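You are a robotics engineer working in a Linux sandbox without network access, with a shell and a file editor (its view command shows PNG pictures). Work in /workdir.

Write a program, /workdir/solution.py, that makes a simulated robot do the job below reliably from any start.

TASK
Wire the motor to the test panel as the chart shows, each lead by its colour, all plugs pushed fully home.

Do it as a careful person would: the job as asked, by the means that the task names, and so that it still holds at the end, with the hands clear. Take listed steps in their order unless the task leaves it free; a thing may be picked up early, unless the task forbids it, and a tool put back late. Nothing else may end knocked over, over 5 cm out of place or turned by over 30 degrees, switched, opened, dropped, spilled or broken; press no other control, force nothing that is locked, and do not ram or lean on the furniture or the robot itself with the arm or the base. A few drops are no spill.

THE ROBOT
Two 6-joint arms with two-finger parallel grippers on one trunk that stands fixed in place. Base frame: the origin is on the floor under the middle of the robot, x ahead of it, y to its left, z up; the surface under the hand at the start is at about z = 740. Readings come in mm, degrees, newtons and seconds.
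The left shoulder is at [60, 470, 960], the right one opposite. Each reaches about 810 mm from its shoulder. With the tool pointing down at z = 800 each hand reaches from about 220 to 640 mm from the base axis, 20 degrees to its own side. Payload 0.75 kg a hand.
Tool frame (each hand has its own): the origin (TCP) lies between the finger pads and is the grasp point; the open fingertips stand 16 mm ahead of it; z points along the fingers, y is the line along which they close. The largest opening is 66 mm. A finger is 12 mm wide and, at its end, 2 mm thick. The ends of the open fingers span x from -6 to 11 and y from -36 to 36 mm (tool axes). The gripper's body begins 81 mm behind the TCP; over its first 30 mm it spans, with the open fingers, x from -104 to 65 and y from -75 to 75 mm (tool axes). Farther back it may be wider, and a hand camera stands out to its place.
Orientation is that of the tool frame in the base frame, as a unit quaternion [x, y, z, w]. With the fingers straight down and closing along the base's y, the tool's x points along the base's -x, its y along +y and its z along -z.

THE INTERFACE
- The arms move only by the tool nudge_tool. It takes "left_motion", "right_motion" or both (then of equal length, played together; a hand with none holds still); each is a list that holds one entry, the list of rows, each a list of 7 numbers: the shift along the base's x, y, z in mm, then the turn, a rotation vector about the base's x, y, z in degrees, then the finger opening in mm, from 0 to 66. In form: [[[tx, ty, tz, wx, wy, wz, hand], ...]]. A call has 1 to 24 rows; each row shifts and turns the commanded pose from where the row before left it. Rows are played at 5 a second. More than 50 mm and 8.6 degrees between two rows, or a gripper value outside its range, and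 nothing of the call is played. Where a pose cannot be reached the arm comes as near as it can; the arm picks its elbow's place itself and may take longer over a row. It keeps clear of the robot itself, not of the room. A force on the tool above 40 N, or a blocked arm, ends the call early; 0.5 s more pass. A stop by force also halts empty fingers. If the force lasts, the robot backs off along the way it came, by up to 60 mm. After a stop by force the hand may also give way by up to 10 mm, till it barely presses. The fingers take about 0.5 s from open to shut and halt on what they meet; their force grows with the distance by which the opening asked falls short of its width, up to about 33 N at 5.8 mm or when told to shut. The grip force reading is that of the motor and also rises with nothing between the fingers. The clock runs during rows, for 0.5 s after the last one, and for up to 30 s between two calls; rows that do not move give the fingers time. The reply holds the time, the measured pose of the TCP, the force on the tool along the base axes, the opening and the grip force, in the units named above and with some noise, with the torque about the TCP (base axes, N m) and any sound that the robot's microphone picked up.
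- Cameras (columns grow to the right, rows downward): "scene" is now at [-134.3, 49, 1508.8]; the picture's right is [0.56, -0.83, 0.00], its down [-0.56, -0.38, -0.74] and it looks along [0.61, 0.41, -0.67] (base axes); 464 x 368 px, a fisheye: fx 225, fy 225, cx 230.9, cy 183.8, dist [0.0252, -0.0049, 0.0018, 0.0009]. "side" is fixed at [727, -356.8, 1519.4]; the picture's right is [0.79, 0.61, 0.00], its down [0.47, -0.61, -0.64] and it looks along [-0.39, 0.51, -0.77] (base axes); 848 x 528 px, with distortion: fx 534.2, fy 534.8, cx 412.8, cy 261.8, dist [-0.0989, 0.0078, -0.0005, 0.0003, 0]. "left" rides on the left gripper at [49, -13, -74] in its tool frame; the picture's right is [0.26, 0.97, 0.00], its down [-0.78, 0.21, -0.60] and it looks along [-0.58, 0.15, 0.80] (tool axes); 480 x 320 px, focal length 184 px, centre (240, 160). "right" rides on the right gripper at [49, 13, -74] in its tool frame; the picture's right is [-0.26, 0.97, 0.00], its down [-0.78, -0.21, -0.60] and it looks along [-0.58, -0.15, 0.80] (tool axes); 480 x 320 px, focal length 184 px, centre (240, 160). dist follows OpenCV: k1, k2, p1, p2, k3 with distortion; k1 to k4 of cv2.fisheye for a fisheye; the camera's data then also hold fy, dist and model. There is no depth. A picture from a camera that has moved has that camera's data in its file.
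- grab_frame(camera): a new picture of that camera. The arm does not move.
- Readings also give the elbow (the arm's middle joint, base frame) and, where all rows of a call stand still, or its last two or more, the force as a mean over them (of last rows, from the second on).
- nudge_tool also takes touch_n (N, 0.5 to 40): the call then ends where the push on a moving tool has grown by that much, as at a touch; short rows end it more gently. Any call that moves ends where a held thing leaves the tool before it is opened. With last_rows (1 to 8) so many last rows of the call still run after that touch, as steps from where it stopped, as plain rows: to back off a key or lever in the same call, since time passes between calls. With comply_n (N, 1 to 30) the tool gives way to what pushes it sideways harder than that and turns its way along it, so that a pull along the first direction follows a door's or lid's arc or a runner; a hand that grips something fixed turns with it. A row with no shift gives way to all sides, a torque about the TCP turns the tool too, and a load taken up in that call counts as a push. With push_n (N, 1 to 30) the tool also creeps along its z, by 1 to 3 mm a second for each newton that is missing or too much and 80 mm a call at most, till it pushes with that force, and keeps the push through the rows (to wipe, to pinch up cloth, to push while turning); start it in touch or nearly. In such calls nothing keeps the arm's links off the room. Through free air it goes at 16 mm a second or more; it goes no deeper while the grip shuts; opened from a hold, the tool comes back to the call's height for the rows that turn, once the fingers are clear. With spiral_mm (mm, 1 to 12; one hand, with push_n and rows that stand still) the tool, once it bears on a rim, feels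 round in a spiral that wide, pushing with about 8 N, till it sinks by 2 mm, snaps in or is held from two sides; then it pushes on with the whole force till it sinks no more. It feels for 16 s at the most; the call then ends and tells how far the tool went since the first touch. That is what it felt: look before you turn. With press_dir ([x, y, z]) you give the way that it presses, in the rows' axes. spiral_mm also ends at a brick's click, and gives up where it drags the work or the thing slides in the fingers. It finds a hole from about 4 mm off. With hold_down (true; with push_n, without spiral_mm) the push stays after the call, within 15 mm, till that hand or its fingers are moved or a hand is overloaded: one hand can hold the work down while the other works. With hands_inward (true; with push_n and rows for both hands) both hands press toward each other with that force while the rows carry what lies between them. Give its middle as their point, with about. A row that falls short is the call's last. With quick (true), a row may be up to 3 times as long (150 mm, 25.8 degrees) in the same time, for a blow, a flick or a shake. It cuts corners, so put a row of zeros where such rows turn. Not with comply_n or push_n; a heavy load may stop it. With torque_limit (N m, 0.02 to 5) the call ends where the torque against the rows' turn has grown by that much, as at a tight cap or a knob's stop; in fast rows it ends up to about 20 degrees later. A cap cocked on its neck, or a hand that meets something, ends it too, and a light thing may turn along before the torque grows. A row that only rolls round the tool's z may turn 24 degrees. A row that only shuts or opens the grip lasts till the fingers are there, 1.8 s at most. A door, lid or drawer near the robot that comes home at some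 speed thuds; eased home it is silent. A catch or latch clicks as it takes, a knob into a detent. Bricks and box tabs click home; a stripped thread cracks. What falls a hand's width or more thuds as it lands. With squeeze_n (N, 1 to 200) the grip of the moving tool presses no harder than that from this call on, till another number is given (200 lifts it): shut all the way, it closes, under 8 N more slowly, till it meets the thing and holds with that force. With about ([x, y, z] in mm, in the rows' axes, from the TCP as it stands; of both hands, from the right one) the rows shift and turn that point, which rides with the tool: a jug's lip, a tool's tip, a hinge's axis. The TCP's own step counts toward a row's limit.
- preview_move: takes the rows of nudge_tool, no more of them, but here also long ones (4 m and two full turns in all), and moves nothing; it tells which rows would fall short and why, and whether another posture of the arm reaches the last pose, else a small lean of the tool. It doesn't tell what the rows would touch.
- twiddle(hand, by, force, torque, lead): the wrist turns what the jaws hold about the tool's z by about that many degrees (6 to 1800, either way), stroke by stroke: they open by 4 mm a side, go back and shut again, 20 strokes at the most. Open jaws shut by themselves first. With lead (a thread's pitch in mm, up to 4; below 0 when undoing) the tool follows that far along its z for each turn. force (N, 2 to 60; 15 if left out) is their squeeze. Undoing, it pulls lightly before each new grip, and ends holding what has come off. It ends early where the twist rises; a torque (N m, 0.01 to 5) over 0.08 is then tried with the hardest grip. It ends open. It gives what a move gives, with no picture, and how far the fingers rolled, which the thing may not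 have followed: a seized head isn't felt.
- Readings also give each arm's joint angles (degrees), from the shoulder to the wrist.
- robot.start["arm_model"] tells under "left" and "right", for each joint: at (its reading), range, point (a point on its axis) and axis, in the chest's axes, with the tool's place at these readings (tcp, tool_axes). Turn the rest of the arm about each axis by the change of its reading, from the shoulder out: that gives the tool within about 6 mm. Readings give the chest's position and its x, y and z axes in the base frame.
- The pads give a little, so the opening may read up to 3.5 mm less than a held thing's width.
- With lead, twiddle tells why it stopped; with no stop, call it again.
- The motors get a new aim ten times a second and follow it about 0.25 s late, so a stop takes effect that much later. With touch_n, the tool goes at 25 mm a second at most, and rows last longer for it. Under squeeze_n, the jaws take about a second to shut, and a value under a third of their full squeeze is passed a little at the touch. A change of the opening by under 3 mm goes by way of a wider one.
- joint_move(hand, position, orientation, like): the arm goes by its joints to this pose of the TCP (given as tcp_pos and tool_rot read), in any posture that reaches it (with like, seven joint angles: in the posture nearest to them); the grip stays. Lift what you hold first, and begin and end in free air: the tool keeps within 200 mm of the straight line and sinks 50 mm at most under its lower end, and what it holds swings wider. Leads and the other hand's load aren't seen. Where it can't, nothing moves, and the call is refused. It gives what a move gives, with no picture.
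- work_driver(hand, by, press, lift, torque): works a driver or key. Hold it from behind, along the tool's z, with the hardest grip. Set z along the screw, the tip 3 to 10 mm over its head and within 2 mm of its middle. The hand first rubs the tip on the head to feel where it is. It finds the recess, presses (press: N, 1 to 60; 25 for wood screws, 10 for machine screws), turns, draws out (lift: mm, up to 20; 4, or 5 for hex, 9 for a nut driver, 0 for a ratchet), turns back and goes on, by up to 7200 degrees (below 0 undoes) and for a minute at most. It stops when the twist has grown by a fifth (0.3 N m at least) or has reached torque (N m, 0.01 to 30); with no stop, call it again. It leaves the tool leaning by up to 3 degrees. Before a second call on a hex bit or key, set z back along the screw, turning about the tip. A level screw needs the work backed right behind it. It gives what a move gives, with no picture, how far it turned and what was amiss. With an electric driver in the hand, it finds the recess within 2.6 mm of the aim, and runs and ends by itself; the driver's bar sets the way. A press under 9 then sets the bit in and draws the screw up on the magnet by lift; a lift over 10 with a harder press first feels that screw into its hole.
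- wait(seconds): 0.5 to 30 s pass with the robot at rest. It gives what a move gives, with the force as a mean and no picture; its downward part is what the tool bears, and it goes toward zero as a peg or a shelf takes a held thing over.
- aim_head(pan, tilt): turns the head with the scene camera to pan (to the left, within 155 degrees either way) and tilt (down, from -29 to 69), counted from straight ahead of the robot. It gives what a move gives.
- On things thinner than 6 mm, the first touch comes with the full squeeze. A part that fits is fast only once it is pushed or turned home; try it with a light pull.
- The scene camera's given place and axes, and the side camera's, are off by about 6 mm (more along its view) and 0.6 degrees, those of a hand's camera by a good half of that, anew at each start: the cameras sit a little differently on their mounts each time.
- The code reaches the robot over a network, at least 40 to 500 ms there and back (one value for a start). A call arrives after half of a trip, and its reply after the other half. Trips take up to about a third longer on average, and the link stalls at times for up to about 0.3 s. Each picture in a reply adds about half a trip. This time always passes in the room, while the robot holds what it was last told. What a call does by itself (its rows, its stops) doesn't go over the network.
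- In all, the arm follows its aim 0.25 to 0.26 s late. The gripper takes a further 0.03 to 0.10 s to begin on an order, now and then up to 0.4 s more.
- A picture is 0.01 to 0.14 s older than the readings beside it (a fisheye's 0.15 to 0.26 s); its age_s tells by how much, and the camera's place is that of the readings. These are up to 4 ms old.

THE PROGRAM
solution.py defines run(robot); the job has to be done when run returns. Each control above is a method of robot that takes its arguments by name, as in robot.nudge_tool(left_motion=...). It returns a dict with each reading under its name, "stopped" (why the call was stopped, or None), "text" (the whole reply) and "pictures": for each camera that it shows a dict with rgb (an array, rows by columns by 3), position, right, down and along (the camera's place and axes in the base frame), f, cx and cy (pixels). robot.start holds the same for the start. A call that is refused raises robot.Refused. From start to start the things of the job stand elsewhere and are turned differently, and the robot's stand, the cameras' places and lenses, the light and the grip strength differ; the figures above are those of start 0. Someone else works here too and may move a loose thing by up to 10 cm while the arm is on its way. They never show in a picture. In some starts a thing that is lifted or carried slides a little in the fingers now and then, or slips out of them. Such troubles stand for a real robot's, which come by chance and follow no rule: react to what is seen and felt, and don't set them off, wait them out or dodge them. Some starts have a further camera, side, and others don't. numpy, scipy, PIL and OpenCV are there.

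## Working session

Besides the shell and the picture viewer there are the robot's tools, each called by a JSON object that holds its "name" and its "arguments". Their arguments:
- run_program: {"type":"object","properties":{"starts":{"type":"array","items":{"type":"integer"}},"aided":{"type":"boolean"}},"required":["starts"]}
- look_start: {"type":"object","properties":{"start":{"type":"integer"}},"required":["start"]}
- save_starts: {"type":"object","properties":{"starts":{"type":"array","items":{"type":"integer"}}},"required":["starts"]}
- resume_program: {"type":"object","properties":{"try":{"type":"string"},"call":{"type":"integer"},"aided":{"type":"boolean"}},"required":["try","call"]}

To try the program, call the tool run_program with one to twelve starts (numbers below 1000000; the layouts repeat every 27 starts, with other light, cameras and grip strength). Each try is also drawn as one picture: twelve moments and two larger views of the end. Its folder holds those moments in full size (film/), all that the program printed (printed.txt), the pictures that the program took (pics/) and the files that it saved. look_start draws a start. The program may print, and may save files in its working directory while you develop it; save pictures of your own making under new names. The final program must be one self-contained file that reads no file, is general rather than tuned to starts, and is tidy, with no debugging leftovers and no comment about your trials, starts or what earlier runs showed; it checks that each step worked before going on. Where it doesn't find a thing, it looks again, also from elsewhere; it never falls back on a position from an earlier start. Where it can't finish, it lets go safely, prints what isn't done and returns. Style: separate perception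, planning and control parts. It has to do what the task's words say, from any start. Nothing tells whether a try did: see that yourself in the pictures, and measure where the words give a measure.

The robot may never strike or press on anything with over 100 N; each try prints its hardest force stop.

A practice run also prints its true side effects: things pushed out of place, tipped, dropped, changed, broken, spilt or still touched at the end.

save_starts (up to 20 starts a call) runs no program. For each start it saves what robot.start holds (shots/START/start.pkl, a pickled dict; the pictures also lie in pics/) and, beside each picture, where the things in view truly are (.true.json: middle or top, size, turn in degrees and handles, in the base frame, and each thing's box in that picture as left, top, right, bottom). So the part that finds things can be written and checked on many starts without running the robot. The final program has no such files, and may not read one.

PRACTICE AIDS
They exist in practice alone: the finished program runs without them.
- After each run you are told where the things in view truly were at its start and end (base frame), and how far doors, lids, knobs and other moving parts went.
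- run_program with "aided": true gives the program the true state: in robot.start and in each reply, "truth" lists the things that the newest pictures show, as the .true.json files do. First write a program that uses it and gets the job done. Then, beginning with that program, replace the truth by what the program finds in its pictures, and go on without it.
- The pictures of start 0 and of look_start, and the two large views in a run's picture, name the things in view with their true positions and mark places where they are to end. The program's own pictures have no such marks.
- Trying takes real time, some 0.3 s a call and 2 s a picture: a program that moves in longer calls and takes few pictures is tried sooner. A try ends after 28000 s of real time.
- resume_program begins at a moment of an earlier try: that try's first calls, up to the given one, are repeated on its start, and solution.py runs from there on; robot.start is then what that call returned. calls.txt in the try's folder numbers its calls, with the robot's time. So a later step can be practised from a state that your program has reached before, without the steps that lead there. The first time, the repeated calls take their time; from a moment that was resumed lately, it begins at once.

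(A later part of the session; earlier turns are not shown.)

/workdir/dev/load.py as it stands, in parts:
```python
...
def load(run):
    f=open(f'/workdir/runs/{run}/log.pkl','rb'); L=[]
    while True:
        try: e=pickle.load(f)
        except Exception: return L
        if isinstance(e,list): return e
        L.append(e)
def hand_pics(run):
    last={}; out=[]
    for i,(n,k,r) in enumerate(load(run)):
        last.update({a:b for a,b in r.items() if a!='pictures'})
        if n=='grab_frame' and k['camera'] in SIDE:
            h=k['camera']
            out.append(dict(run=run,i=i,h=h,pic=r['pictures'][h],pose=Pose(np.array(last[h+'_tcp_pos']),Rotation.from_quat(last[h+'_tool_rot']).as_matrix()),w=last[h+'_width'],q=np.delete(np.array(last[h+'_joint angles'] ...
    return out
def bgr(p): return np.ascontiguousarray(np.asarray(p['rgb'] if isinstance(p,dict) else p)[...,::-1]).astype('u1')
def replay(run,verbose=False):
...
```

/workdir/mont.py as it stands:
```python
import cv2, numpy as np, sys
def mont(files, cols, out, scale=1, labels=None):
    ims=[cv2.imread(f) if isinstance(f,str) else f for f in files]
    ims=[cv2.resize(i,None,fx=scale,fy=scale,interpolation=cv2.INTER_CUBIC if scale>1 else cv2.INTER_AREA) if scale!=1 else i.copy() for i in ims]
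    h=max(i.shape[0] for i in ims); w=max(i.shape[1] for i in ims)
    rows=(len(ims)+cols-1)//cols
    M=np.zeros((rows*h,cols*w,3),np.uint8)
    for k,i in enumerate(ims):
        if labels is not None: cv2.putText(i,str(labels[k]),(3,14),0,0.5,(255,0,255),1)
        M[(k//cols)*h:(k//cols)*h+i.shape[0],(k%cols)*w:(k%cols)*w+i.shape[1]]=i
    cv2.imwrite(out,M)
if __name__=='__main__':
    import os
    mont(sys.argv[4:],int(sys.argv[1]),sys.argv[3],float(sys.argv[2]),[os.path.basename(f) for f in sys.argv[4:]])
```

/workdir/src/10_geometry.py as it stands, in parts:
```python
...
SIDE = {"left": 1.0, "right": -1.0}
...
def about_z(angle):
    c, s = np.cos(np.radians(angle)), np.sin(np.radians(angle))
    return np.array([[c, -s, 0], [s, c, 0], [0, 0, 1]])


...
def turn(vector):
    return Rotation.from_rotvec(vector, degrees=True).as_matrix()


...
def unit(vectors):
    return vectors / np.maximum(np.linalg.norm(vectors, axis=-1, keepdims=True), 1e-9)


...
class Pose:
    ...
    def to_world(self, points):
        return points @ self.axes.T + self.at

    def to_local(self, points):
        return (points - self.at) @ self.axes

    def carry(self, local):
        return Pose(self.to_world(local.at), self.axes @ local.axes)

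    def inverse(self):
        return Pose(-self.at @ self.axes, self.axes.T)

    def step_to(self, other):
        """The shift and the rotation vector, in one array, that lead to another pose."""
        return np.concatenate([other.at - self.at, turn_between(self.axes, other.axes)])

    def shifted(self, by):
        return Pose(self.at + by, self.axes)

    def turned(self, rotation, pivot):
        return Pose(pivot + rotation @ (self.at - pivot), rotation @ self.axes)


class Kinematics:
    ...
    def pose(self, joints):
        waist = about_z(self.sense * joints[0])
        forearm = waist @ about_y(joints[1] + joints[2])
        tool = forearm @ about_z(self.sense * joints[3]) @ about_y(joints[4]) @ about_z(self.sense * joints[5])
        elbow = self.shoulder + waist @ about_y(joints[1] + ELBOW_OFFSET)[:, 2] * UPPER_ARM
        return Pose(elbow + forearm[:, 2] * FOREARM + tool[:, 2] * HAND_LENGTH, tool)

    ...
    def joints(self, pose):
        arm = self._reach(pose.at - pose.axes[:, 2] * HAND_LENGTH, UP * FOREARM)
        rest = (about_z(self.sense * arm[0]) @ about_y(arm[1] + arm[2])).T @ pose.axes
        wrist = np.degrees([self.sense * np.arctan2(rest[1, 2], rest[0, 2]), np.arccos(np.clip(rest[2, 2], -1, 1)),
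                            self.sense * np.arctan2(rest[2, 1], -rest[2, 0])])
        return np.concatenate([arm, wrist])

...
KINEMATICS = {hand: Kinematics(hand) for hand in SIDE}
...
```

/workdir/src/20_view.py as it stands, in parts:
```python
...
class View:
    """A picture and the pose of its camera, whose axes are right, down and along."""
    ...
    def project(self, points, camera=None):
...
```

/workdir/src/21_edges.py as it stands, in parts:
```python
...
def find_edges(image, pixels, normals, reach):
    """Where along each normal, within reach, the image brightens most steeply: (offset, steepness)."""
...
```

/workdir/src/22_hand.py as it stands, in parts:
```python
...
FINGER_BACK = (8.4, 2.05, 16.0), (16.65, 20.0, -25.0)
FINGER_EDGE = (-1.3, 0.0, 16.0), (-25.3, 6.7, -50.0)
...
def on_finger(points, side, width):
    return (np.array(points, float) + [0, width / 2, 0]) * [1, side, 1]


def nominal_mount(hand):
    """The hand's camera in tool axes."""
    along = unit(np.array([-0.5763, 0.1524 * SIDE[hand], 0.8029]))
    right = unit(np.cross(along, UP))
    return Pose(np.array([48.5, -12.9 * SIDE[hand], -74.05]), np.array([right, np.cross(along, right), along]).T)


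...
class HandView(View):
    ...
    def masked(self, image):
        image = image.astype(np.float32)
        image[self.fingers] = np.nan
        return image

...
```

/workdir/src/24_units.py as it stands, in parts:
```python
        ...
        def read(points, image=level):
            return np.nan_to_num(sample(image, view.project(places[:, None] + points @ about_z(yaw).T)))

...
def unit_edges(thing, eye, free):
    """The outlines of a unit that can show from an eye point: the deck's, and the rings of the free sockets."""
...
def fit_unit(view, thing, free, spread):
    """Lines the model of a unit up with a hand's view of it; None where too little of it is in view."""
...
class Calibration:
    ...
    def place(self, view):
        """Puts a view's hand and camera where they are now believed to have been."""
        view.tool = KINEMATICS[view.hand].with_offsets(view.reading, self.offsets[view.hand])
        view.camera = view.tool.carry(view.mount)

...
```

View /workdir/tmp/a.png

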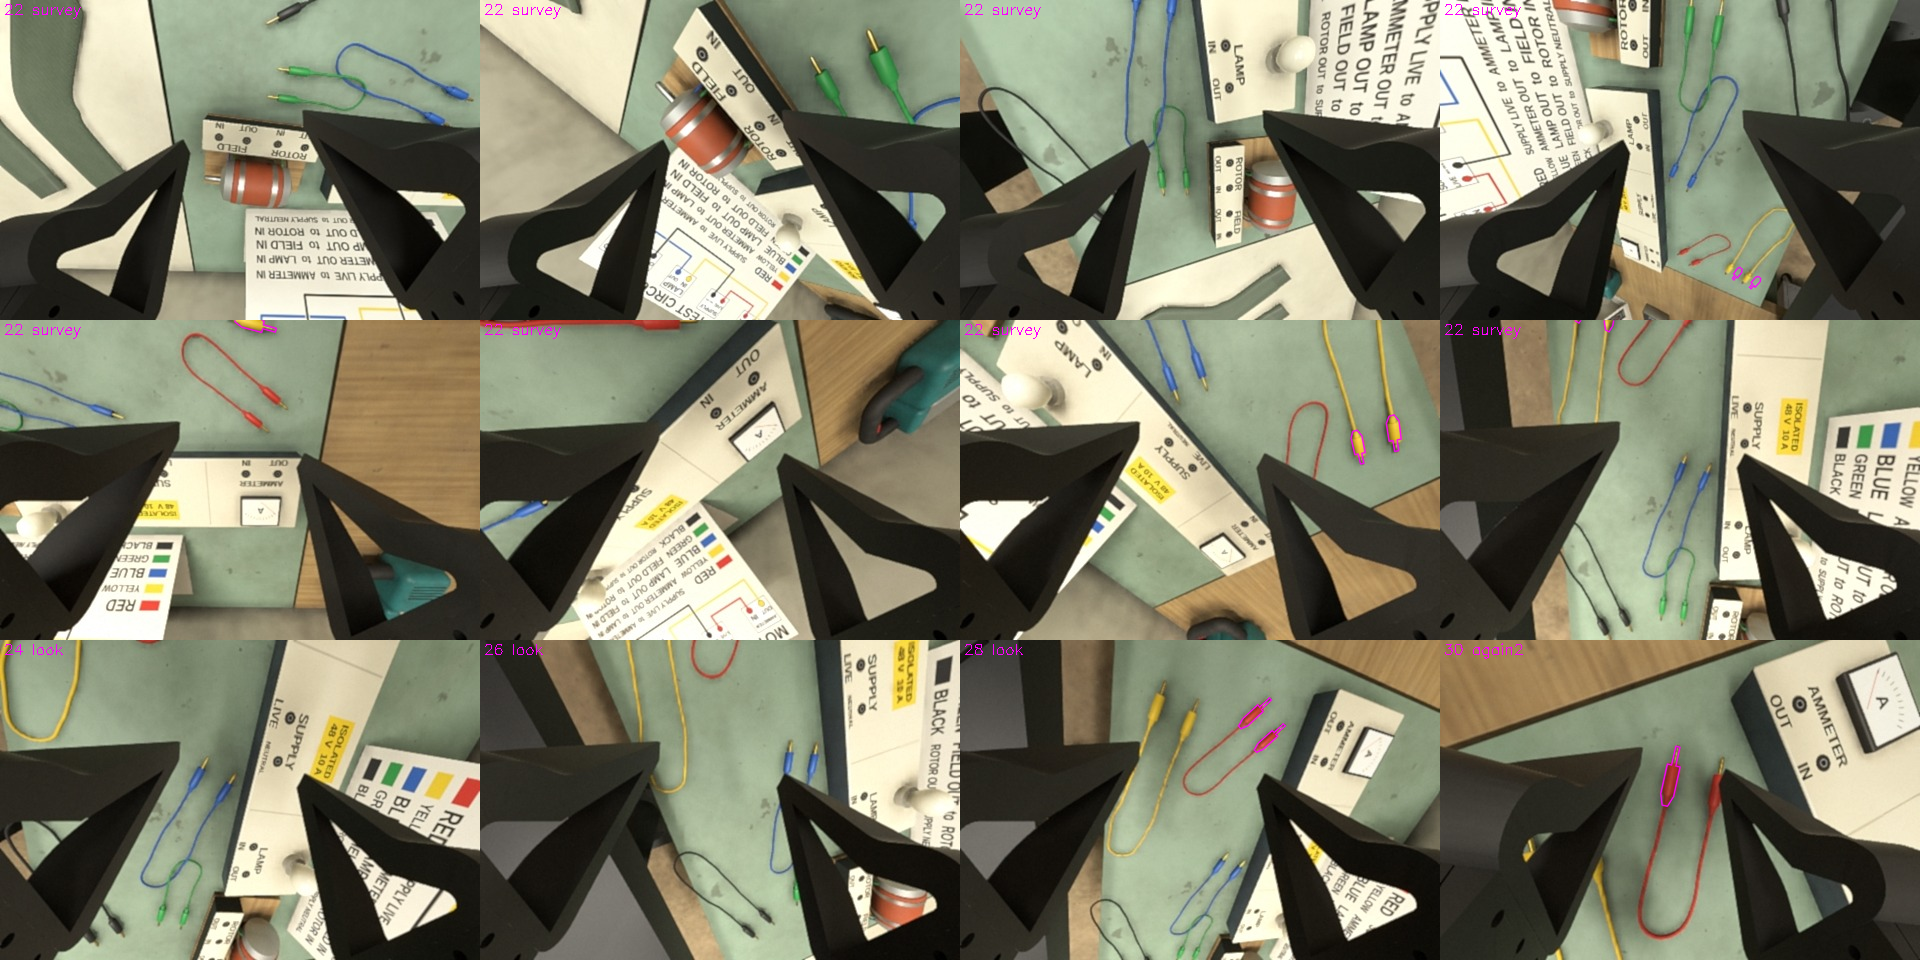

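```bash
cd /workdir && cat > dev/t11.py <<'E'
exec(open('/workdir/dev/load.py').read())
run=sys.argv[1]
L=load(run)
for i,(n,k,r) in enumerate(L[:8]):
    print(i,n,r.get('clock'),[ (c,{a:np.round(b,3) for a,b in p.items() if a in('position','along','age_s')}) for c,p in (r.get('pictures') or {}).items()], r.get('head pan, tilt'))
print(L[4][2].keys(), L[4][2]['text'])
for p in hand_pics(run)[:16]:
    pic=p['pic']; cam=View(pic).camera
    t=cam.carry(nominal_mount(p['h']).inverse())
    print(p['i'],p['h'],p['pose'].step_to(t),pic.get('age_s'),pic['f'],pic['cx'],pic['cy'])
E
python3 dev/t11.py 011_start0; python3 dev/t11.py 010_start1
```

```text
0 start 0.0 [('scene', {'position': array([-134.3,   49. , 1508.8]), 'along': array([ 0.61,  0.41, -0.68]), 'age_s': np.float64(0.198)}), ('right', {'position': array([ 290.2,  -88.3, 1051. ]), 'along': array([ 0.57, -0.16, -0.81]), 'age_s': np.float64(0.037)}), ('left', {'position': array([ 300.4,  217.9, 1116.5]), 'along': array([ 0.57,  0.16, -0.81]), 'age_s': np.float64(0.037)}), ('side', {'position': array([ 727. , -356.8, 1519.4]), 'along': array([-0.39,  0.51, -0.77]), 'age_s': np.float64(0.043)})] [34.0, 42.4]
1 nudge_tool 2.0 [] [34.0, 42.4]
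2 nudge_tool 4.9 [] [34.0, 42.4]
3 aim_head 6.4 [] [3.1, 52.0]
4 grab_frame None [('scene', {'position': array([-128.4,    4.2, 1494.9]), 'along': array([ 0.61,  0.03, -0.79]), 'age_s': np.float64(0.191)})] None
5 nudge_tool 9.3 [] [3.1, 52.0]
6 grab_frame None [('right', {'position': array([ 385.3, -162. , 1058.4]), 'along': array([ 0.44,  0.01, -0.9 ]), 'age_s': np.float64(0.038)})] None
7 nudge_tool 11.7 [] [3.1, 52.0]
dict_keys(['stopped', 'text', 'taken', 'truth', 'pictures', 'wall']) taken
6 right [ 0.23  0.92  0.24  0.05 -0.09 -0.  ] 0.038 184.0 240.0 160.0
8 right [ 0.24  0.63  0.45  0.04 -0.2   0.15] 0.03 184.0 240.0 160.0
10 right [-0.39  0.49  0.11  0.08  0.09 -0.19] 0.03 184.0 240.0 160.0
13 right [ 0.04  0.21  0.33 -0.01  0.    0.05] 0.041 184.0 240.0 160.0
16 left [ 0.74 -0.74  0.18  0.04 -0.04 -0.05] 0.05 184.0 240.0 160.0
18 left [ 0.19 -0.18  0.25  0.   -0.02 -0.14] 0.055 184.0 240.0 160.0
20 left [-0.47 -0.22  0.67 -0.07  0.14  0.03] 0.035 184.0 240.0 160.0
22 left [ 0.18  0.13  0.34 -0.06  0.04  0.07] 0.039 184.0 240.0 160.0
24 left [ 0.18  0.05  0.49 -0.16 -0.12 -0.02] 0.045 184.0 240.0 160.0
26 left [-0.31  0.19  0.59 -0.06  0.02 -0.02] 0.048 184.0 240.0 160.0
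28 left [ 0.14  0.69  0.33 -0.06  0.03  0.34] 0.028 184.0 240.0 160.0
30 left [ 0.26  0.15 -0.06 -0.02  0.02  0.08] 0.036 184.0 240.0 160.0
32 left [ 0.   -0.15  0.31 -0.03 -0.05 -0.09] 0.038 184.0 240.0 160.0
34 left [ 0.45 -0.37  0.22  0.01  0.04  0.08] 0.024 184.0 240.0 160.0
36 left [ 0.35 -0.01  0.55  0.01 -0.09  0.08] 0.056 184.0 240.0 160.0
39 left [-0.31 -0.22  0.48 -0.2  -0.    0.1 ] 0.024 184.0 240.0 160.0
0 start 0.0 [('scene', {'position': array([-126.9,   -5.7, 1496.9]), 'along': array([ 0.64, -0.05, -0.77]), 'age_s': np.float64(0.181)}), ('right', {'position': array([ 295.3,  -72. , 1114.9]), 'along': array([ 0.57, -0.16, -0.81]), 'age_s': np.float64(0.033)}), ('left', {'position': array([ 274.1,  253. , 1170.9]), 'along': array([ 0.57,  0.16, -0.81]), 'age_s': np.float64(0.035)}), ('side', {'position': array([  28.1,  809.4, 1336.5]), 'along': array([ 0.33, -0.73, -0.6 ]), 'age_s': np.float64(0.052)})] [-4.1, 50.5]
1 nudge_tool 2.0 [] [-4.1, 50.5]
2 nudge_tool 4.6 [] [-4.1, 50.5]
3 aim_head 5.8 [] [4.9, 51.9]
4 grab_frame None [('scene', {'position': array([-128.5,    6.7, 1494.9]), 'along': array([ 0.61,  0.05, -0.79]), 'age_s': np.float64(0.192)})] None
5 nudge_tool 7.9 [] [4.9, 51.9]
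6 grab_frame None [('left', {'position': array([ 383.7,  378.2, 1068.5]), 'along': array([ 0.52,  0.06, -0.85]), 'age_s': np.float64(0.033)})] None
7 nudge_tool 10.1 [] [4.9, 51.9]
dict_keys(['stopped', 'text', 'taken', 'truth', 'pictures', 'wall']) taken
6 left [ 0.82 -1.26  0.02  0.09  0.06 -0.05] 0.033 184.0 240.0 160.0
8 left [-0.52 -0.19  0.37 -0.14  0.11  0.  ] 0.046 184.0 240.0 160.0
10 left [-0.25  0.04 -0.33 -0.03  0.08  0.08] 0.025 184.0 240.0 160.0
12 left [-0.11 -0.22 -0.04 -0.05  0.06  0.04] 0.049 184.0 240.0 160.0
14 left [-0.26  0.14 -0.52  0.    0.08  0.07] 0.03 184.0 240.0 160.0
16 left [ 0.19  0.19 -0.38 -0.08  0.06  0.2 ] 0.048 184.0 240.0 160.0
21 left [-0.09 -0.38  0.39 -0.06  0.1   0.  ] 0.031 184.0 240.0 160.0
23 left [-0.17 -0.12 -0.45 -0.1   0.14  0.02] 0.035 184.0 240.0 160.0
25 left [ 0.04 -0.16 -0.5   0.15  0.06 -0.08] 0.043 184.0 240.0 160.0
30 left [-0.25  0.03 -0.12 -0.    0.15  0.01] 0.045 184.0 240.0 160.0
32 left [ 0.04 -0.11 -0.11  0.01  0.1   0.11] 0.026 184.0 240.0 160.0
34 left [-0.16  0.06 -0.33 -0.02 -0.03 -0.06] 0.039 184.0 240.0 160.0
39 left [-0.25  0.02 -0.2   0.05  0.08  0.01] 0.031 184.0 240.0 160.0
41 left [-0.03 -0.36  0.06 -0.03  0.12  0.04] 0.035 184.0 240.0 160.0
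43 left [-0.35  0.21  0.03 -0.02  0.09  0.04] 0.03 184.0 240.0 160.0
45 left [-0.06 -0.51  0.3  -0.08  0.02  0.08] 0.044 184.0 240.0 160.0
```

```bash
cd /workdir && cat >> dev/load.py <<'E'
def moves(run):
    L=load(run); rd=lambda r,h: Pose(np.array(r[h+'_tcp_pos'],float),Rotation.from_quat(r[h+'_tool_rot']).as_matrix())
    sent={h:rd(L[0][2],h) for h in SIDE}; out=[]
    for i,(n,k,r) in enumerate(L):
        if n!='nudge_tool': continue
        for h in SIDE:
            if h+'_motion' in k:
                Q=[KINEMATICS[h].joints(sent[h])]
                for row in k[h+'_motion'][0]:
                    sent[h]=Pose(sent[h].at+row[:3],turn(row[3:6])@sent[h].axes); Q.append(KINEMATICS[h].joints(sent[h]))
                if r['stopped']: sent[h]=rd(r,h)
                out.append(dict(i=i,h=h,Q=np.array(Q),sent=sent[h],pose=rd(r,h),q=np.delete(np.array(r[h+'_joint angles']),2),qi=KINEMATICS[h].joints(rd(r,h)),r=r,k=k))
    return out
E
cat > dev/t12.py <<'E'
exec(open('/workdir/dev/load.py').read())
run=sys.argv[1]; lo,hi=int(sys.argv[2]),int(sys.argv[3])
for m in moves(run):
    if lo<=m['i']<=hi: print(m['i'],m['h'][0],len(m['Q'])-1,'last',np.sign(m['Q'][-1]-m['Q'][-2]).astype(int),'tot',(m['Q'][-1]-m['Q'][0])[:3],'lag',m['Q'][-1]-m['qi'], 'q-qi',(m['q']-m['qi']).round(1))
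print(m['r']['left_tool_rot'],m['r']['left_tcp_pos'],m['r']['left_joint angles'])
E
python3 dev/t12.py 011_start2 24 82
```

```text
24 l 6 last [-1  1  1 -1 -1  1] tot [ -0.09  28.93 -13.96] lag [ 0.12  1.49 -0.47 -1.32 -0.67  1.  ] q-qi [-0.   0.2 -0.3  0.1  0.1 -0.1]
26 l 6 last [ 1  1 -1 -1 -1  1] tot [-0.11  6.96 -2.5 ] lag [ 0.48  1.   -0.8  -1.53 -0.48  1.14] q-qi [ 0.   0.1 -0.1 -0.   0.1  0.1]
28 l 6 last [ 1  1 -1 -1 -1  1] tot [ 0.11 -0.12  0.25] lag [ 0.61  1.11 -0.62 -1.67 -0.7   1.38] q-qi [ 0.1  0.1 -0.2 -0.   0.1 -0.1]
30 l 6 last [ 1  1 -1 -1 -1  1] tot [-0.2   0.15 -0.32] lag [ 0.62  1.06 -0.69 -1.41 -1.06  1.53] q-qi [ 0.1  0.  -0.  -0.1 -0.   0. ]
32 l 7 last [ 1 -1  1  0  1 -1] tot [-0.31  1.52 -0.22] lag [ 0.63  1.08 -0.78 -1.3  -0.57  1.02] q-qi [ 0.1  0.  -0.2  0.   0.1 -0.1]
33 l 4 last [ 0  1 -1 -1 -1  1] tot [-0.    2.73 -0.64] lag [ 0.48  1.78 -0.96 -1.4  -1.25  1.08] q-qi [ 0.   0.1 -0.2 -0.   0.1 -0.1]
34 l 1 last [ 0  0 -1 -1  1 -1] tot [ 0.  0. -0.] lag [ 0.47  1.69 -0.8  -0.94 -1.1   0.98] q-qi [ 0.   0.1 -0.2  0.   0.1 -0. ]
35 l 4 last [-1 -1  1  1  1 -1] tot [-0.   -5.18  1.01] lag [ 0.37 -1.49  0.28 -1.12 -0.57  0.86] q-qi [ 0.  0. -0.  0.  0. -0.]
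37 l 24 last [-1 -1  1 -1 -1  1] tot [ -1.78 -25.11  35.78] lag [ 0.02 -0.86 -0.65  1.59  0.06 -1.09] q-qi [-0.   0.1 -0.  -0.1 -0.1  0. ]
38 l 7 last [ 1  1  1 -1  1  1] tot [ 0.15  4.57 -0.76] lag [ 0.34  1.38 -0.59  1.9   0.59 -1.23] q-qi [ 0.   0.  -0.1  0.3 -0.  -0.4]
40 l 7 last [ 1  0  0  1  0 -1] tot [-0.34  1.23  0.1 ] lag [ 0.17  1.14 -0.72  1.41  0.31 -1.05] q-qi [-0.  -0.  -0.   0.2 -0.1 -0.2]
41 l 7 last [-1  1  1 -1  1  1] tot [ 0.04  0.27 -0.58] lag [ 0.08  1.23 -0.79  2.    0.15 -1.66] q-qi [-0.  -0.  -0.1  0.3 -0.2 -0.5]
42 l 7 last [ 1 -1  1  1 -1 -1] tot [-0.15  0.07  0.19] lag [ 0.2   1.12 -0.92  2.15  0.16 -1.82] q-qi [-0.1  0.  -0.   0.  -0.1 -0.2]
43 l 7 last [ 1 -1  1  0  1  1] tot [ 0.15  0.16 -0.3 ] lag [ 0.2   0.93 -0.68  2.02  0.28 -1.82] q-qi [ 0.1  0.1 -0.1  0.1  0.1 -0.2]
44 l 4 last [ 0  1 -1 -1  1  1] tot [ 0.    1.46 -0.05] lag [ 0.14  1.38 -0.91  2.25 -0.11 -1.96] q-qi [ 0.   0.  -0.1  0.1 -0.1 -0.2]
45 l 3 last [ 1  1  1 -1  1  1] tot [0.04 0.79 0.22] lag [ 0.28  1.77 -0.68  2.01 -0.04 -1.42] q-qi [ 0.   0.1 -0.1 -0.   0.  -0. ]
46 l 3 last [ 1  1  1 -1  1  1] tot [0.05 0.79 0.23] lag [ 0.56  1.97 -0.49  1.99  0.31 -0.84] q-qi [ 0.   0.1 -0.   0.1  0.  -0.1]
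47 l 3 last [ 1  1  1 -1  1  1] tot [0.02 0.88 0.04] lag [ 0.56  1.93 -0.6   2.56 -0.03 -1.41] q-qi [ 0.   0.1 -0.2  0.3 -0.  -0.3]
48 l 2 last [ 1  1 -1 -1  1  1] tot [ 0.    0.93 -0.08] lag [ 0.52  2.19 -0.6   2.17 -0.09 -1.06] q-qi [-0.   0.1 -0.1  0.1 -0.1 -0.2]
49 l 3 last [ 1  1  1 -1  1  1] tot [0.03 0.89 0.03] lag [ 0.41  2.41 -0.6   1.81 -0.31 -1.06] q-qi [-0.1  0.  -0.1  0.1 -0.1 -0.3]
50 l 3 last [ 1  1  1 -1  1  1] tot [0.03 0.89 0.02] lag [ 0.4   2.71 -0.53  1.4  -0.38 -0.63] q-qi [ 0.   0.  -0.1 -0.  -0.1 -0.1]
51 l 1 last [-1 -1 -1 -1  1 -1] tot [-0.38 -3.06 -0.97] lag [ 0.03 -0.32 -1.5   0.66  0.39 -0.44] q-qi [ 0.   0.  -0.1 -0.1  0.1  0. ]
52 l 1 last [ 1  1 -1 -1  1  0] tot [ 0.  0. -0.] lag [ 0.02 -0.33 -1.43  0.71  0.35 -0.35] q-qi [ 0.   0.  -0.1  0.1 -0.2 -0.2]
53 l 4 last [ 1 -1  1  1  1 -1] tot [ 4.84 -9.73  8.23] lag [ 0.27 -0.69 -0.28  1.63  0.7  -0.88] q-qi [ 0.   0.1 -0.1  0.3 -0.1 -0.3]
55 l 19 last [-1 -1  1  1 -1  1] tot [-18.58 -31.91   3.36] lag [-1.63 -0.81  1.35  3.72 -2.46 -4.13] q-qi [-0.  -0.  -0.1  0.1 -0.  -0.2]
57 l 17 last [-1  1 -1  1  1 -1] tot [-39.03   0.84 -20.72] lag [ 0.64  0.98 -0.1  -1.17 -0.71  0.89] q-qi [-0.1  0.1 -0.1 -0.   0.1 -0.1]
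58 r 11 last [ 1  1 -1 -1  1  1] tot [ 69.1   36.51 -32.76] lag [ 0.6   0.82 -0.77 -1.26 -0.12  0.99] q-qi [-0.   0.1 -0.2 -0.   0.1  0. ]
60 r 11 last [-1  1  1 -1 -1  1] tot [ 8.81 16.09  5.32] lag [ 0.27  0.55  0.9  -1.61 -1.74  1.41] q-qi [ 0.   0.1 -0.1 -0.  -0.  -0.1]
62 r 7 last [ 1  1 -1 -1 -1  1] tot [-0.36  6.23 -1.38] lag [ 0.49  0.43 -0.08 -1.48 -1.21  1.62] q-qi [ 0.   0.1 -0.2  0.1  0.  -0. ]
64 r 6 last [ 1  1 -1 -1 -1  1] tot [-0.21 -0.04  0.09] lag [ 0.48  0.44  0.09 -1.64 -1.55  1.43] q-qi [ 0.   0.1  0.  -0.1 -0.1 -0. ]
66 r 7 last [ 1 -1  0 -1 -1  0] tot [-0.35  1.13 -0.11] lag [ 0.58  0.41  0.12 -1.48 -0.97  1.52] q-qi [-0.   0.1 -0.1  0.   0.1 -0. ]
67 r 7 last [ 0  1 -1  0 -1 -1] tot [0.17 0.12 0.3 ] lag [ 0.41  0.4  -0.22 -1.35 -0.99  1.46] q-qi [ 0.   0.2 -0.2  0.   0.1 -0. ]
68 r 7 last [ 1 -1  1  0 -1  1] tot [-0.16  0.23 -0.49] lag [ 0.47  0.37  0.14 -1.46 -1.1   1.46] q-qi [ 0.   0.1 -0.1  0.   0.1 -0. ]
69 r 7 last [ 1  1 -1  1  1  0] tot [0.06 0.01 0.3 ] lag [ 0.57  0.21  0.21 -1.43 -1.05  1.55] q-qi [ 0.1  0.  -0.1 -0.  -0.  -0. ]
70 r 3 last [-1  1 -1 -1 -1  1] tot [ 0.    2.16 -0.51] lag [ 0.56  0.57  0.06 -1.63 -1.54  1.48] q-qi [ 0.1  0.  -0.1 -0.1  0.1 -0.1]
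71 r 1 last [ 1 -1  1  1  1 -1] tot [ 0. -0.  0.] lag [ 0.52  0.57  0.02 -1.21 -1.21  1.22] q-qi [ 0.   0.1 -0.1 -0.   0.  -0.1]
72 r 4 last [ 0 -1  1  1  1 -1] tot [ 0.   -5.05  0.95] lag [ 0.46 -1.42  0.33 -1.13 -0.4   1.35] q-qi [ 0.1  0.2 -0.3 -0.   0.2 -0. ]
74 r 23 last [-1 -1  1 -1 -1  1] tot [-14.42 -18.27  24.15] lag [ 0.05 -0.89 -0.98  1.76  0.61 -1.18] q-qi [ 0.1 -0.  -0.   0.2  0.  -0.2]
75 r 7 last [ 1  1  1 -1  1  1] tot [ 0.15  3.94 -0.78] lag [ 0.54  0.91 -0.99  2.51  1.11 -1.88] q-qi [ 0.   0.1 -0.1  0.1  0.  -0.1]
77 r 7 last [ 1  1  1 -1  1  1] tot [-1.03  0.01  0.14] lag [ 0.45  0.83 -0.5   1.21  0.84 -0.71] q-qi [-0.   0.1 -0.  -0.  -0.1 -0. ]
79 r 7 last [ 1  1  1 -1  1  1] tot [ 0.   -0.06  0.01] lag [ 0.69  0.81 -0.66  2.04  1.24 -1.52] q-qi [-0.   0.1 -0.1  0.2 -0.1 -0.3]
81 r 2 last [ 1  1  1  0  1 -1] tot [0.31 0.64 0.52] lag [ 0.57  0.82 -0.56  1.89  1.02 -1.04] q-qi [-0.  -0.  -0.   0.1 -0.1 -0.1]
82 r 6 last [ 0  1 -1 -1  1  1] tot [ 0.    1.94 -0.08] lag [ 0.42  1.28 -0.8   1.49  0.6  -0.59] q-qi [ 0.   0.1 -0.1 -0.  -0.  -0. ]
[-0.057, 0.998, -0.003, 0.004] [332.4, 519.9, 1005.3] [-10.7, -14.6, 0.0, 116.1, 0.4, 78.2, -4.3]
```

```bash
cd /workdir && cat > dev/t13.py <<'E'
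# bundle adjustment to learn the error structure
exec(open('/workdir/dev/load.py').read())
from scipy.optimize import least_squares
def measure(v,image,edges,camera,reach=1.5):
    px=v.project(edges.points,camera)
    nr=unit(v.project(edges.points+.1*edges.along,camera)-px)[:,::-1]*[1,-1]
    nr*=np.sign(np.sum(nr*(v.project(edges.points+.1*edges.bright,camera)-px),axis=1,keepdims=True))
    off,st=find_edges(image,px,nr,reach); ok=(st>.1)&(np.abs(off)<1.0)
    return ok,px+nr*off[:,None],nr
def gather(run):
    P,U,C,sv=replay(run); free=set(U[0].sockets)|set(U[1].sockets); O=[]
    for p in P:
        v=p['v']; v.reading=View(p['pic']).camera.carry(nominal_mount(p['h']).inverse())
        for j,u in enumerate(U):
            C.place(v); f=fit_unit(v,u,free,np.diag(np.square([6,6,6,1.5,1.5,1.5])))
            if f and f.good and f.support>60:
                e,_=unit_edges(u,f.camera.at,free); ok,px,nr=measure(v,v.masked(v.rgb[...,0]),e,f.camera)
                O.append(dict(i=p['i'],h=p['h'],j=j,q=KINEMATICS[p['h']].joints(v.reading),pts=u.pose.to_local(e.points[ok]),px=px[ok],nr=nr[ok],mount=(v.mount.at,v.mount.axes),w=p['w']))
    T=[t for p in P for t in (p['truth'] or []) if 'motor' in t['name']]
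    return O,[(u.pose.at,u.pose.axes) for u in U],T[0]
import os
D={}
for run in ['011_start0','011_start1','011_start2','011_start3']+['010_start%d'%i for i in range(1,7)]:
    D[run]=gather(run); print(run,len(D[run][0]),D[run][2])
pickle.dump(D,open('/workdir/tmp/ba.pkl','wb'))
E
time python3 dev/t13.py
```

```text
011_start0 37 {'name': 'rewound motor', 'centre': [537.0, -132.0, 785.0], 'size': [190.0, 140.0, 90.0], 'yaw': -96.0, 'tilt': 0, 'foot_top_z': [740.0, 830.0]}
011_start1 28 {'name': 'rewound motor', 'centre': [536.0, -127.0, 785.0], 'size': [190.0, 140.0, 90.0], 'yaw': -89.0, 'tilt': 0, 'foot_top_z': [740.0, 830.0]}
011_start2 22 {'name': 'rewound motor', 'centre': [500.0, -179.0, 785.0], 'size': [190.0, 140.0, 90.0], 'yaw': -100.0, 'tilt': 0, 'foot_top_z': [740.0, 830.0]}
011_start3 26 {'name': 'rewound motor', 'centre': [651.0, -297.0, 785.0], 'size': [190.0, 140.0, 90.0], 'yaw': -109.0, 'tilt': 0, 'foot_top_z': [740.0, 830.0]}
010_start1 30 {'name': 'rewound motor', 'centre': [536.0, -127.0, 785.0], 'size': [190.0, 140.0, 90.0], 'yaw': -89.0, 'tilt': 0, 'foot_top_z': [740.0, 830.0]}
010_start2 27 {'name': 'rewound motor', 'centre': [500.0, -179.0, 785.0], 'size': [190.0, 140.0, 90.0], 'yaw': -100.0, 'tilt': 0, 'foot_top_z': [740.0, 830.0]}
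010_start3 18 {'name': 'rewound motor', 'centre': [651.0, -297.0, 785.0], 'size': [190.0, 140.0, 90.0], 'yaw': -109.0, 'tilt': 0, 'foot_top_z': [740.0, 830.0]}
010_start4 31 {'name': 'rewound motor', 'centre': [598.0, -248.0, 785.0], 'size': [190.0, 140.0, 90.0], 'yaw': -84.0, 'tilt': 0, 'foot_top_z': [740.0, 830.0]}
010_start5 29 {'name': 'rewound motor', 'centre': [519.0, -201.0, 785.0], 'size': [190.0, 140.0, 90.0], 'yaw': -91.0, 'tilt': 0, 'foot_top_z': [740.0, 830.0]}
010_start6 23 {'name': 'rewound motor', 'centre': [620.0, -115.0, 785.0], 'size': [190.0, 140.0, 90.0], 'yaw': -76.0, 'tilt': 0, 'foot_top_z': [740.0, 830.0]}
real	1m2.594s
user	1m1.543s
sys	0m1.116s
```

```bash
cd /workdir && cat > dev/t14.py <<'E'
exec(open('/workdir/dev/load.py').read())
D=pickle.load(open('/workdir/tmp/ba.pkl','rb'))
PIV=np.array([5.,0,0])
# params: unit 2x4 (x,y,yaw,z), per hand: 6 joint,3 mount rot,3 mount shift,1 focal, 1 k1, sag 2 => 16 ; per view 6 play + 6 free
def solve(O,U,sr=.01,ss=.01,sf=1e-4,sk=1e-4,sz=.01,sg=1e-3,play=np.array([.2,.2,.25,.55,.4,.55]),first=None):
    sig=np.concatenate([[10,10,2,sz]*2,*[[1,.6,.7,2.5,1.5,3]+[sr]*3+[ss]*3+[sf,sk]+[sg]*2]*2]); x=np.zeros(len(sig)); n=len(x)
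    ids=sorted({o['i'] for o in O if not first or o['i']<=first}); pl={i:np.zeros(6) for i in ids}
    def res(o,x,p):
        u=x[4*o['j']:4*o['j']+4]; hx=x[8:24] if o['h']=='left' else x[24:]
        up=Pose(U[o['j']][0]+[u[0],u[1],u[3]],about_z(u[2])@U[o['j']][1]); m=Pose(*o['mount']).turned(turn(hx[6:9]),PIV).shifted(hx[9:12])
        q=o['q']; sag=np.array([0,hx[14]*np.sin(np.radians(q[1]+11)),hx[15]*np.sin(np.radians(q[1]+q[2])),0,0,0])
        cam=KINEMATICS[o['h']].pose(q+hx[:6]+p+sag).carry(m); l=cam.to_local(up.to_world(o['pts'])); pn=l[:,:2]/l[:,2:]
        px=pn*(1+hx[13]/100*(pn**2).sum(1,keepdims=True))*184*(1+hx[12]/100)+[239.5,159.5]
        return ((px-o['px'])*o['nr']).sum(1)/.7
    for it in range(3):
        H=np.diag(1/sig**2); g=-x/sig**2; keep={}; cost=(x**2/sig**2).sum(); ld=0; rr=[]
        for i in ids:
            os_=[o for o in O if o['i']==i]; f=lambda x,p: np.concatenate([res(o,x,p) for o in os_]); r=f(x,pl[i]); rr.append(r*.7)
            J=np.zeros((len(r),n)); b=8 if os_[0]['h']=='left' else 24
            for k in [*range(8),*range(b,b+16)]:
                if sig[k]>.011: J[:,k]=(f(x+np.eye(n)[k]*1e-3,pl[i])-r)*1e3
            K=np.array([(f(x,pl[i]+e*1e-3)-r)*1e3 for e in np.eye(6)]).T
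            A=np.linalg.inv(K.T@K+np.diag(1/play**2)); gp=-K.T@r-pl[i]/play**2; B=K.T@J
            H+=J.T@J-B.T@A@B; g+=-J.T@r-B.T@A@gp; keep[i]=A,gp,B; cost+=r@r+(pl[i]**2/play**2).sum(); ld+=-np.linalg.slogdet(A)[1]+2*np.log(play).sum()
        d=np.linalg.solve(H,g); x=x+d
        for i in ids: A,gp,B=keep[i]; pl[i]=pl[i]+A@(gp-B@d)
    return x,cost+ld+np.linalg.slogdet(H)[1]+2*np.log(sig).sum(),np.array(list(pl.values())),np.concatenate(rr).std()
if __name__=='__main__':
  for run,(O,U,T) in D.items():
    print(run)
    for name,k in (('base',{}),('rot',dict(sr=.5)),('rot+shift',dict(sr=.5,ss=2)),('rot+f',dict(sr=.5,sf=1.5,sk=1)),('all',dict(sr=.5,ss=2,sf=1.5,sk=1,sg=.5))):
        x,c,pl,r=solve(O,U,**k); m=Pose(U[1][0]+[x[4],x[5],0],about_z(x[6])@U[1][1])
        print('  %-9s %.0f r%.2f'%(name,c,r),'panel',(U[0][0][:2]+x[:2]).round(1),'mot err',(m.to_world(np.array([45,0,0.]))-T['centre'])[:2].round(1),'L',x[14:24].round(1),'R',x[30:].round(1))
    print('   play',pl.std(0))
E
time python3 dev/t14.py 2>&1 | sed 's/  */ /g'
```

```text
011_start0
 base 2676 r0.29 panel [500.2 255.2] mot err [-2.6 4.8] L [0. 0. 0. 0. 0. 0. 0. 0. 0. 0.] R [0. 0. 0. 0. 0. 0. 0. 0. 0. 0.]
 rot 2681 r0.29 panel [499.9 254.6] mot err [-3.1 4.4] L [-0.1 0.1 0.1 0. 0. 0. 0. 0. 0. 0. ] R [-0.3 0.2 0. 0. 0. 0. 0. 0. 0. 0. ]
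 rot+shift 2436 r0.29 panel [497.6 255.9] mot err [-4.4 5.7] L [ 0.1 0. 0. 0.4 -1.4 -5.1 0. 0. 0. 0. ] R [-0.2 0. -0. -0.6 -1. -0.6 0. 0. 0. 0. ]
 rot+f 2638 r0.29 panel [499. 254.8] mot err [-4.4 4.7] L [ 0. 0. 0. 0. 0. 0. -0.8 -0.1 0. 0. ] R [-0.4 0.2 0. 0. 0. 0. 0.1 -0.5 0. 0. ]
 all 2421 r0.29 panel [496.8 255.5] mot err [-5.8 5.4] L [ 0.1 -0.1 -0. -0.4 -0.9 -4.9 -0.6 -0. 0.1 0.2] R [-0.2 0.2 -0. -1.4 -1.6 -0.9 -0.6 -0.5 -0.1 0.1]
 play [0.12 0.15 0.16 0.38 0.25 0.4 ]
011_start1
 base 2015 r0.27 panel [459.7 251.3] mot err [-0.7 0.5] L [0. 0. 0. 0. 0. 0. 0. 0. 0. 0.] R [0. 0. 0. 0. 0. 0. 0. 0. 0. 0.]
 rot 2004 r0.27 panel [459.4 250.6] mot err [-2.1 -0.3] L [ 0.5 -0.1 -0. 0. 0. 0. 0. 0. 0. 0. ] R [-0.3 0.3 -0. 0. 0. 0. 0. 0. 0. 0. ]
 rot+shift 1980 r0.27 panel [458.6 250.2] mot err [-1.2 -0.3] L [ 0.4 -0.2 -0.1 0.3 -0.4 -4.1 0. 0. 0. 0. ] R [-0.2 0.2 -0. -0.5 -0. -0.8 0. 0. 0. 0. ]
 rot+f 1983 r0.26 panel [457. 252.] mot err [-4.4 1.3] L [ 0.7 0.3 -0.1 0. 0. 0. -1.5 0.1 0. 0. ] R [-0.4 0.3 -0. 0. 0. 0. 0.1 -0.5 0. 0. ]
 all 1949 r0.27 panel [456.4 251.3] mot err [-3.1 1. ] L [ 0.5 0.1 -0.1 -1.8 0.7 -4.2 -1.9 0.2 -0.3 -0.3] R [-0.2 0.3 -0. -0.8 -0.5 -1.2 -0.3 -0.6 0.1 -0. ]
 play [0.08 0.07 0.1 0.14 0.19 0.19]
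011_start2
 base 1073 r0.26 panel [457.5 206.6] mot err [-0.6 5.8] L [0. 0. 0. 0. 0. 0. 0. 0. 0. 0.] R [0. 0. 0. 0. 0. 0. 0. 0. 0. 0.]
 rot 1064 r0.26 panel [458.6 204. ] mot err [-0.1 3.1] L [0.1 0.3 0.2 0. 0. 0. 0. 0. 0. 0. ] R [-0.5 -0.1 -0. 0. 0. 0. 0. 0. 0. 0. ]
 rot+shift 1066 r0.26 panel [458.4 203.3] mot err [0.2 2.5] L [ 0.1 0.2 0.2 0.1 -0.6 -1.7 0. 0. 0. 0. ] R [-0.5 0. -0. 0.5 -0.6 1.6 0. 0. 0. 0. ]
 rot+f 1064 r0.25 panel [458.5 203.9] mot err [0.3 3. ] L [ 0.1 0.3 0.2 0. 0. 0. -0.8 -0.1 0. 0. ] R [-0.6 -0.1 -0. 0. 0. 0. -0.4 -0.2 0. 0. ]
 all 1069 r0.25 panel [458.3 203. ] mot err [0.3 2.2] L [ 0.1 0.2 0.2 -0.9 -0.3 -1.2 -0.9 -0.1 -0.1 0. ] R [-0.5 -0. -0. 0.3 -0.7 1.4 -0.2 -0.2 -0.3 0.2]
 play [0.1 0.08 0.12 0.18 0.16 0.2 ]
011_start3
 base 1379 r0.25 panel [608.6 105.1] mot err [1.3 5.2] L [0. 0. 0. 0. 0. 0. 0. 0. 0. 0.] R [0. 0. 0. 0. 0. 0. 0. 0. 0. 0.]
 rot 1384 r0.25 panel [609.1 104.6] mot err [1.3 4.7] L [0.1 0.1 0. 0. 0. 0. 0. 0. 0. 0. ] R [-0.1 0.2 -0.1 0. 0. 0. 0. 0. 0. 0. ]
 rot+shift 1389 r0.25 panel [609.1 104.5] mot err [1.6 4.7] L [ 0.1 0.2 0. 0.6 -0.1 -1.2 0. 0. 0. 0. ] R [-0. 0.1 -0.1 -0.7 -0.1 -1.5 0. 0. 0. 0. ]
 rot+f 1383 r0.25 panel [609.1 104.7] mot err [0.8 4.8] L [ 0.2 0.2 -0. 0. 0. 0. -0.5 -0. 0. 0. ] R [-0.1 0.1 -0.1 0. 0. 0. 0.4 -0.1 0. 0. ]
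 all 1388 r0.25 panel [609. 104.7] mot err [0.9 4.8] L [ 0.1 0.2 0. -0.3 0.2 -1.2 -0.6 -0. 0.1 0.2] R [-0. 0.1 -0.1 -0.4 0. -1.9 0.2 -0.2 -0. 0. ]
 play [0.08 0.07 0.1 0.13 0.11 0.17]
010_start1
 base 1699 r0.29 panel [458.5 251. ] mot err [-0.1 0.5] L [0. 0. 0. 0. 0. 0. 0. 0. 0. 0.] R [0. 0. 0. 0. 0. 0. 0. 0. 0. 0.]
 rot 1652 r0.29 panel [461.5 251. ] mot err [2.2 0.5] L [ 0.1 0.5 -0.1 0. 0. 0. 0. 0. 0. 0. ] R [-0.1 0.6 0. 0. 0. 0. 0. 0. 0. 0. ]
 rot+shift 1636 r0.29 panel [460.6 250.8] mot err [1.5 0.4] L [ 0.1 0.4 -0.1 0.2 -0.1 -2.4 0. 0. 0. 0. ] R [ 0.1 0.6 -0. -0.3 -1.2 -1. 0. 0. 0. 0. ]
 rot+f 1546 r0.26 panel [461.3 251.8] mot err [2.5 1.2] L [ 0.2 0.4 -0.1 0. 0. 0. -1.5 -0.1 0. 0. ] R [ 0. 0.5 -0. 0. 0. 0. -1.1 -0.1 0. 0. ]
 all 1542 r0.26 panel [461.5 251.9] mot err [2.6 1.4] L [ 0.2 0.1 -0.1 -1.8 0.6 -0.7 -1.6 -0.1 0.1 -0. ] R [ 0.1 0.3 -0. -1.4 -0.7 0.4 -1.2 -0. -0. 0. ]
 play [0.09 0.08 0.07 0.14 0.15 0.13]
010_start2
 base 1143 r0.24 panel [458.5 202.4] mot err [-0.8 1.8] L [0. 0. 0. 0. 0. 0. 0. 0. 0. 0.] R [0. 0. 0. 0. 0. 0. 0. 0. 0. 0.]
 rot 1146 r0.24 panel [459.7 202.2] mot err [0.4 1.6] L [0.1 0.2 0.2 0. 0. 0. 0. 0. 0. 0. ] R [-0.1 0.4 -0. 0. 0. 0. 0. 0. 0. 0. ]
 rot+shift 1152 r0.24 panel [460.1 202.7] mot err [1.2 2.1] L [ 0.1 0.2 0.2 0.4 0.4 -1.1 0. 0. 0. 0. ] R [-0. 0.3 -0. -0.8 0.2 1.3 0. 0. 0. 0. ]
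 rot+f 1122 r0.22 panel [460.1 201.9] mot err [0.7 1.2] L [ 0.2 0.2 0.2 0. 0. 0. -1.4 0. 0. 0. ] R [-0. 0.3 -0. 0. 0. 0. 0.4 -0. 0. 0. ]
 all 1130 r0.22 panel [461. 202.] mot err [1.6 1.3] L [ 0.2 0. 0.2 -1.5 0.7 -0.1 -1.6 0. -0.1 -0.2] R [-0. 0.3 -0. -0.7 0.2 1.3 0.1 -0.1 -0.1 0. ]
 play [0.08 0.08 0.08 0.17 0.16 0.18]
010_start3
 base 810 r0.26 panel [608.9 102.6] mot err [0.1 2.7] L [0. 0. 0. 0. 0. 0. 0. 0. 0. 0.] R [0. 0. 0. 0. 0. 0. 0. 0. 0. 0.]
 rot 808 r0.26 panel [609.4 104.6] mot err [2.4 4.9] L [-0.2 -0.4 0. 0. 0. 0. 0. 0. 0. 0. ] R [-0.1 0.4 -0.1 0. 0. 0. 0. 0. 0. 0. ]
 rot+shift 812 r0.26 panel [609.3 104.5] mot err [2.4 4.9] L [-0. -0.3 0. 0.5 -1. -0.7 0. 0. 0. 0. ] R [-0.1 0.3 -0.1 -1.5 0.4 -0.1 0. 0. 0. 0. ]
 rot+f 809 r0.25 panel [609.3 104.3] mot err [2.2 4.7] L [ 0.1 -0.3 0. 0. 0. 0. -1.1 0. 0. 0. ] R [-0.1 0.4 -0.1 0. 0. 0. 0.4 -0.1 0. 0. ]
 all 812 r0.25 panel [608.6 104.8] mot err [2.1 5.2] L [ 0.1 -0.5 0. -0.9 0.1 -1.1 -1.4 -0. -0.2 0.2] R [-0.1 0.3 -0.1 -1.3 0.4 -0.1 0.2 -0.1 -0. 0. ]
 play [0.05 0.07 0.05 0.28 0.07 0.21]
010_start4
 base 1395 r0.29 panel [558.5 102.6] mot err [0.8 3.1] L [0. 0. 0. 0. 0. 0. 0. 0. 0. 0.] R [0. 0. 0. 0. 0. 0. 0. 0. 0. 0.]
 rot 1403 r0.29 panel [558.9 103.6] mot err [1.4 4.2] L [ 0.1 -0.1 0.1 0. 0. 0. 0. 0. 0. 0. ] R [ 0. 0.1 -0. 0. 0. 0. 0. 0. 0. 0. ]
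 rot+shift 1406 r0.29 panel [559.5 103. ] mot err [1.9 3.5] L [ 0.2 -0.1 0. -0.7 -0.5 1.2 0. 0. 0. 0. ] R [-0.1 0.1 -0. -0.7 0.9 -0.3 0. 0. 0. 0. ]
 rot+f 1379 r0.28 panel [559.5 104.7] mot err [2.5 5.3] L [ 0.2 -0.1 0. 0. 0. 0. -0.9 0.1 0. 0. ] R [-0. 0.2 -0. 0. 0. 0. -0.9 0.2 0. 0. ]
 all 1374 r0.28 panel [560.8 103.6] mot err [3.7 4.1] L [ 0.2 -0.3 0. -2.1 0.1 1.7 -1.2 0.1 0.2 -0.4] R [-0.1 0.1 -0. -1.5 -0.1 0.3 -1. 0.2 0.2 -0.1]
 play [0.08 0.09 0.09 0.19 0.13 0.22]
010_start5
 base 1430 r0.26 panel [461.1 153.7] mot err [4.3 4.5] L [0. 0. 0. 0. 0. 0. 0. 0. 0. 0.] R [0. 0. 0. 0. 0. 0. 0. 0. 0. 0.]
 rot 1444 r0.26 panel [461.5 153.8] mot err [4.9 4.6] L [-0. 0.1 -0. 0. 0. 0. 0. 0. 0. 0. ] R [-0.1 0.1 -0. 0. 0. 0. 0. 0. 0. 0. ]
 rot+shift 1451 r0.26 panel [461.8 153.4] mot err [5.1 4.1] L [ 0. 0.2 -0.1 0.4 -0.7 -0.2 0. 0. 0. 0. ] R [-0.1 -0. -0. -0.4 0.3 0.4 0. 0. 0. 0. ]
 rot+f 1432 r0.25 panel [462.3 153.5] mot err [5.4 4.2] L [-0. 0.2 -0. 0. 0. 0. -0.6 0.1 0. 0. ] R [-0. 0. -0. 0. 0. 0. -0.6 -0. 0. 0. ]
 all 1440 r0.25 panel [462.7 153.3] mot err [5.7 4. ] L [ 0. 0.2 -0.1 -0.3 -0.5 0.4 -0.6 0.1 -0.1 -0.2] R [-0. -0.1 -0. -0.9 0.2 0.9 -0.6 -0. -0. 0.1]
 play [0.09 0.06 0.06 0.22 0.12 0.22]
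010_start6
 base 1388 r0.29 panel [554. 254.3] mot err [-3.7 3.8] L [0. 0. 0. 0. 0. 0. 0. 0. 0. 0.] R [0. 0. 0. 0. 0. 0. 0. 0. 0. 0.]
 rot 1376 r0.29 panel [555.8 253.2] mot err [-3.9 2.2] L [0.1 0.4 0. 0. 0. 0. 0. 0. 0. 0. ] R [-0.5 0.1 0.1 0. 0. 0. 0. 0. 0. 0. ]
 rot+shift 1382 r0.29 panel [555.7 253. ] mot err [-4.1 2. ] L [ 0.1 0.4 0. 0.2 -0.3 -1.1 0. 0. 0. 0. ] R [-0.4 0.1 0.1 0. -0.3 -0.1 0. 0. 0. 0. ]
 rot+f 1349 r0.28 panel [555.3 252.9] mot err [-4.4 2.4] L [ 0.3 0.4 0. 0. 0. 0. -1.2 -0. 0. 0. ] R [-0.5 -0. 0.1 0. 0. 0. -1.1 0. 0. 0. ]
 all 1351 r0.28 panel [555.5 253.1] mot err [-4.1 2.1] L [ 0.3 0.2 0. -1.8 0.1 -0.3 -1.5 -0. -0.3 0.1] R [-0.3 -0. 0.1 -0.5 -0.5 0.7 -1.2 0. -0.1 0.2]
 play [0.09 0.07 0.1 0.27 0.19 0.33]
real	0m10.906s
user	0m19.953s
sys	0m0.060s
```

```bash
cd /workdir && cat > dev/t15.py <<'E'
exec(open('/workdir/dev/load.py').read())
D=pickle.load(open('/workdir/tmp/ba.pkl','rb'))
for run,(O,U,T) in D.items():
    print(run,[nominal_mount(h).step_to(Pose(*[o for o in O if o['h']==h][0]['mount'])).round(1) for h in SIDE])
ims=[]
for run in ('011_start0','011_start1'):
    P=[p for p in hand_pics(run) if p['h']=='left']; m=Pose(*[o for o in D[run][0] if o['h']=='left'][0]['mount'])
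    for sel in ([p for p in P if p['w']>60][:4],[p for p in P if 20<p['w']<30][:4]):
        v=View(sel[0]['pic']); im=np.mean([bgr(p['pic']) for p in sel],0); im=(255*(im/255)**.6).astype('u1'); k=2
        im=cv2.resize(im,None,fx=k,fy=k,interpolation=cv2.INTER_CUBIC)
        for side in (1,-1):
            for line in (FINGER_BACK,FINGER_EDGE):
                u=(v.project(on_finger(line,side,sel[0]['w']),m)+.5)*k-.5
                cv2.polylines(im,[np.round(u*8).astype('i4')],False,(0,0,255),1,cv2.LINE_AA,3)
        ims.append(im[100:500])
mont(ims,2,'tmp/a.png',1,['']*4)
E
python3 dev/t15.py
```

```text
011_start0 [array([-2.6, -0.1,  1.8, -0.1, -0.1, -0. ]), array([ 2.5, -1. ,  0.1,  0.2,  0.1,  0.1])]
011_start1 [array([ 2.9,  2.8,  0.7, -0.5,  0. ,  0.2]), array([ 1.3,  3.1, -2.1, -0. ,  0.1,  0.1])]
011_start2 [array([ 4.2, -2.1, -2.3, -0.1, -0.1,  0.1]), array([-0.4, -1.8,  0.1,  0.1, -0.1,  0.1])]
011_start3 [array([-5.8, -3.7,  2.1, -0. , -0.2, -0.5]), array([ 0.6,  1. ,  3.1,  0.1, -0.1,  0. ])]
010_start1 [array([ 2.9,  3. ,  0.8, -0.4, -0. ,  0.2]), array([ 1.4,  3.1, -1.8, -0.1,  0.1,  0.1])]
010_start2 [array([ 4.2, -2.1, -2.4, -0.2, -0. ,  0.1]), array([-0.4, -1.8,  0.1,  0.1, -0.1,  0.1])]
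010_start3 [array([-5.8, -3.6,  2.1, -0. , -0.2, -0.5]), array([ 0.6,  1. ,  3.2,  0. , -0.1,  0. ])]
010_start4 [array([ 1.4,  2.4, -4.1,  0. , -0.3, -0.1]), array([ 0.7, -0.5,  1.2,  0.1, -0.1,  0.1])]
010_start5 [array([ 0.5, -0.2, -5.6, -0.1,  0.1, -0.2]), array([-2.3, -3.8,  7.1,  0. ,  0. , -0. ])]
010_start6 [array([ 1.6, -1.1, -5.1, -0. , -0.3,  0. ]), array([-3.6, -0.2,  2.3, -0. , -0.1,  0.3])]
```

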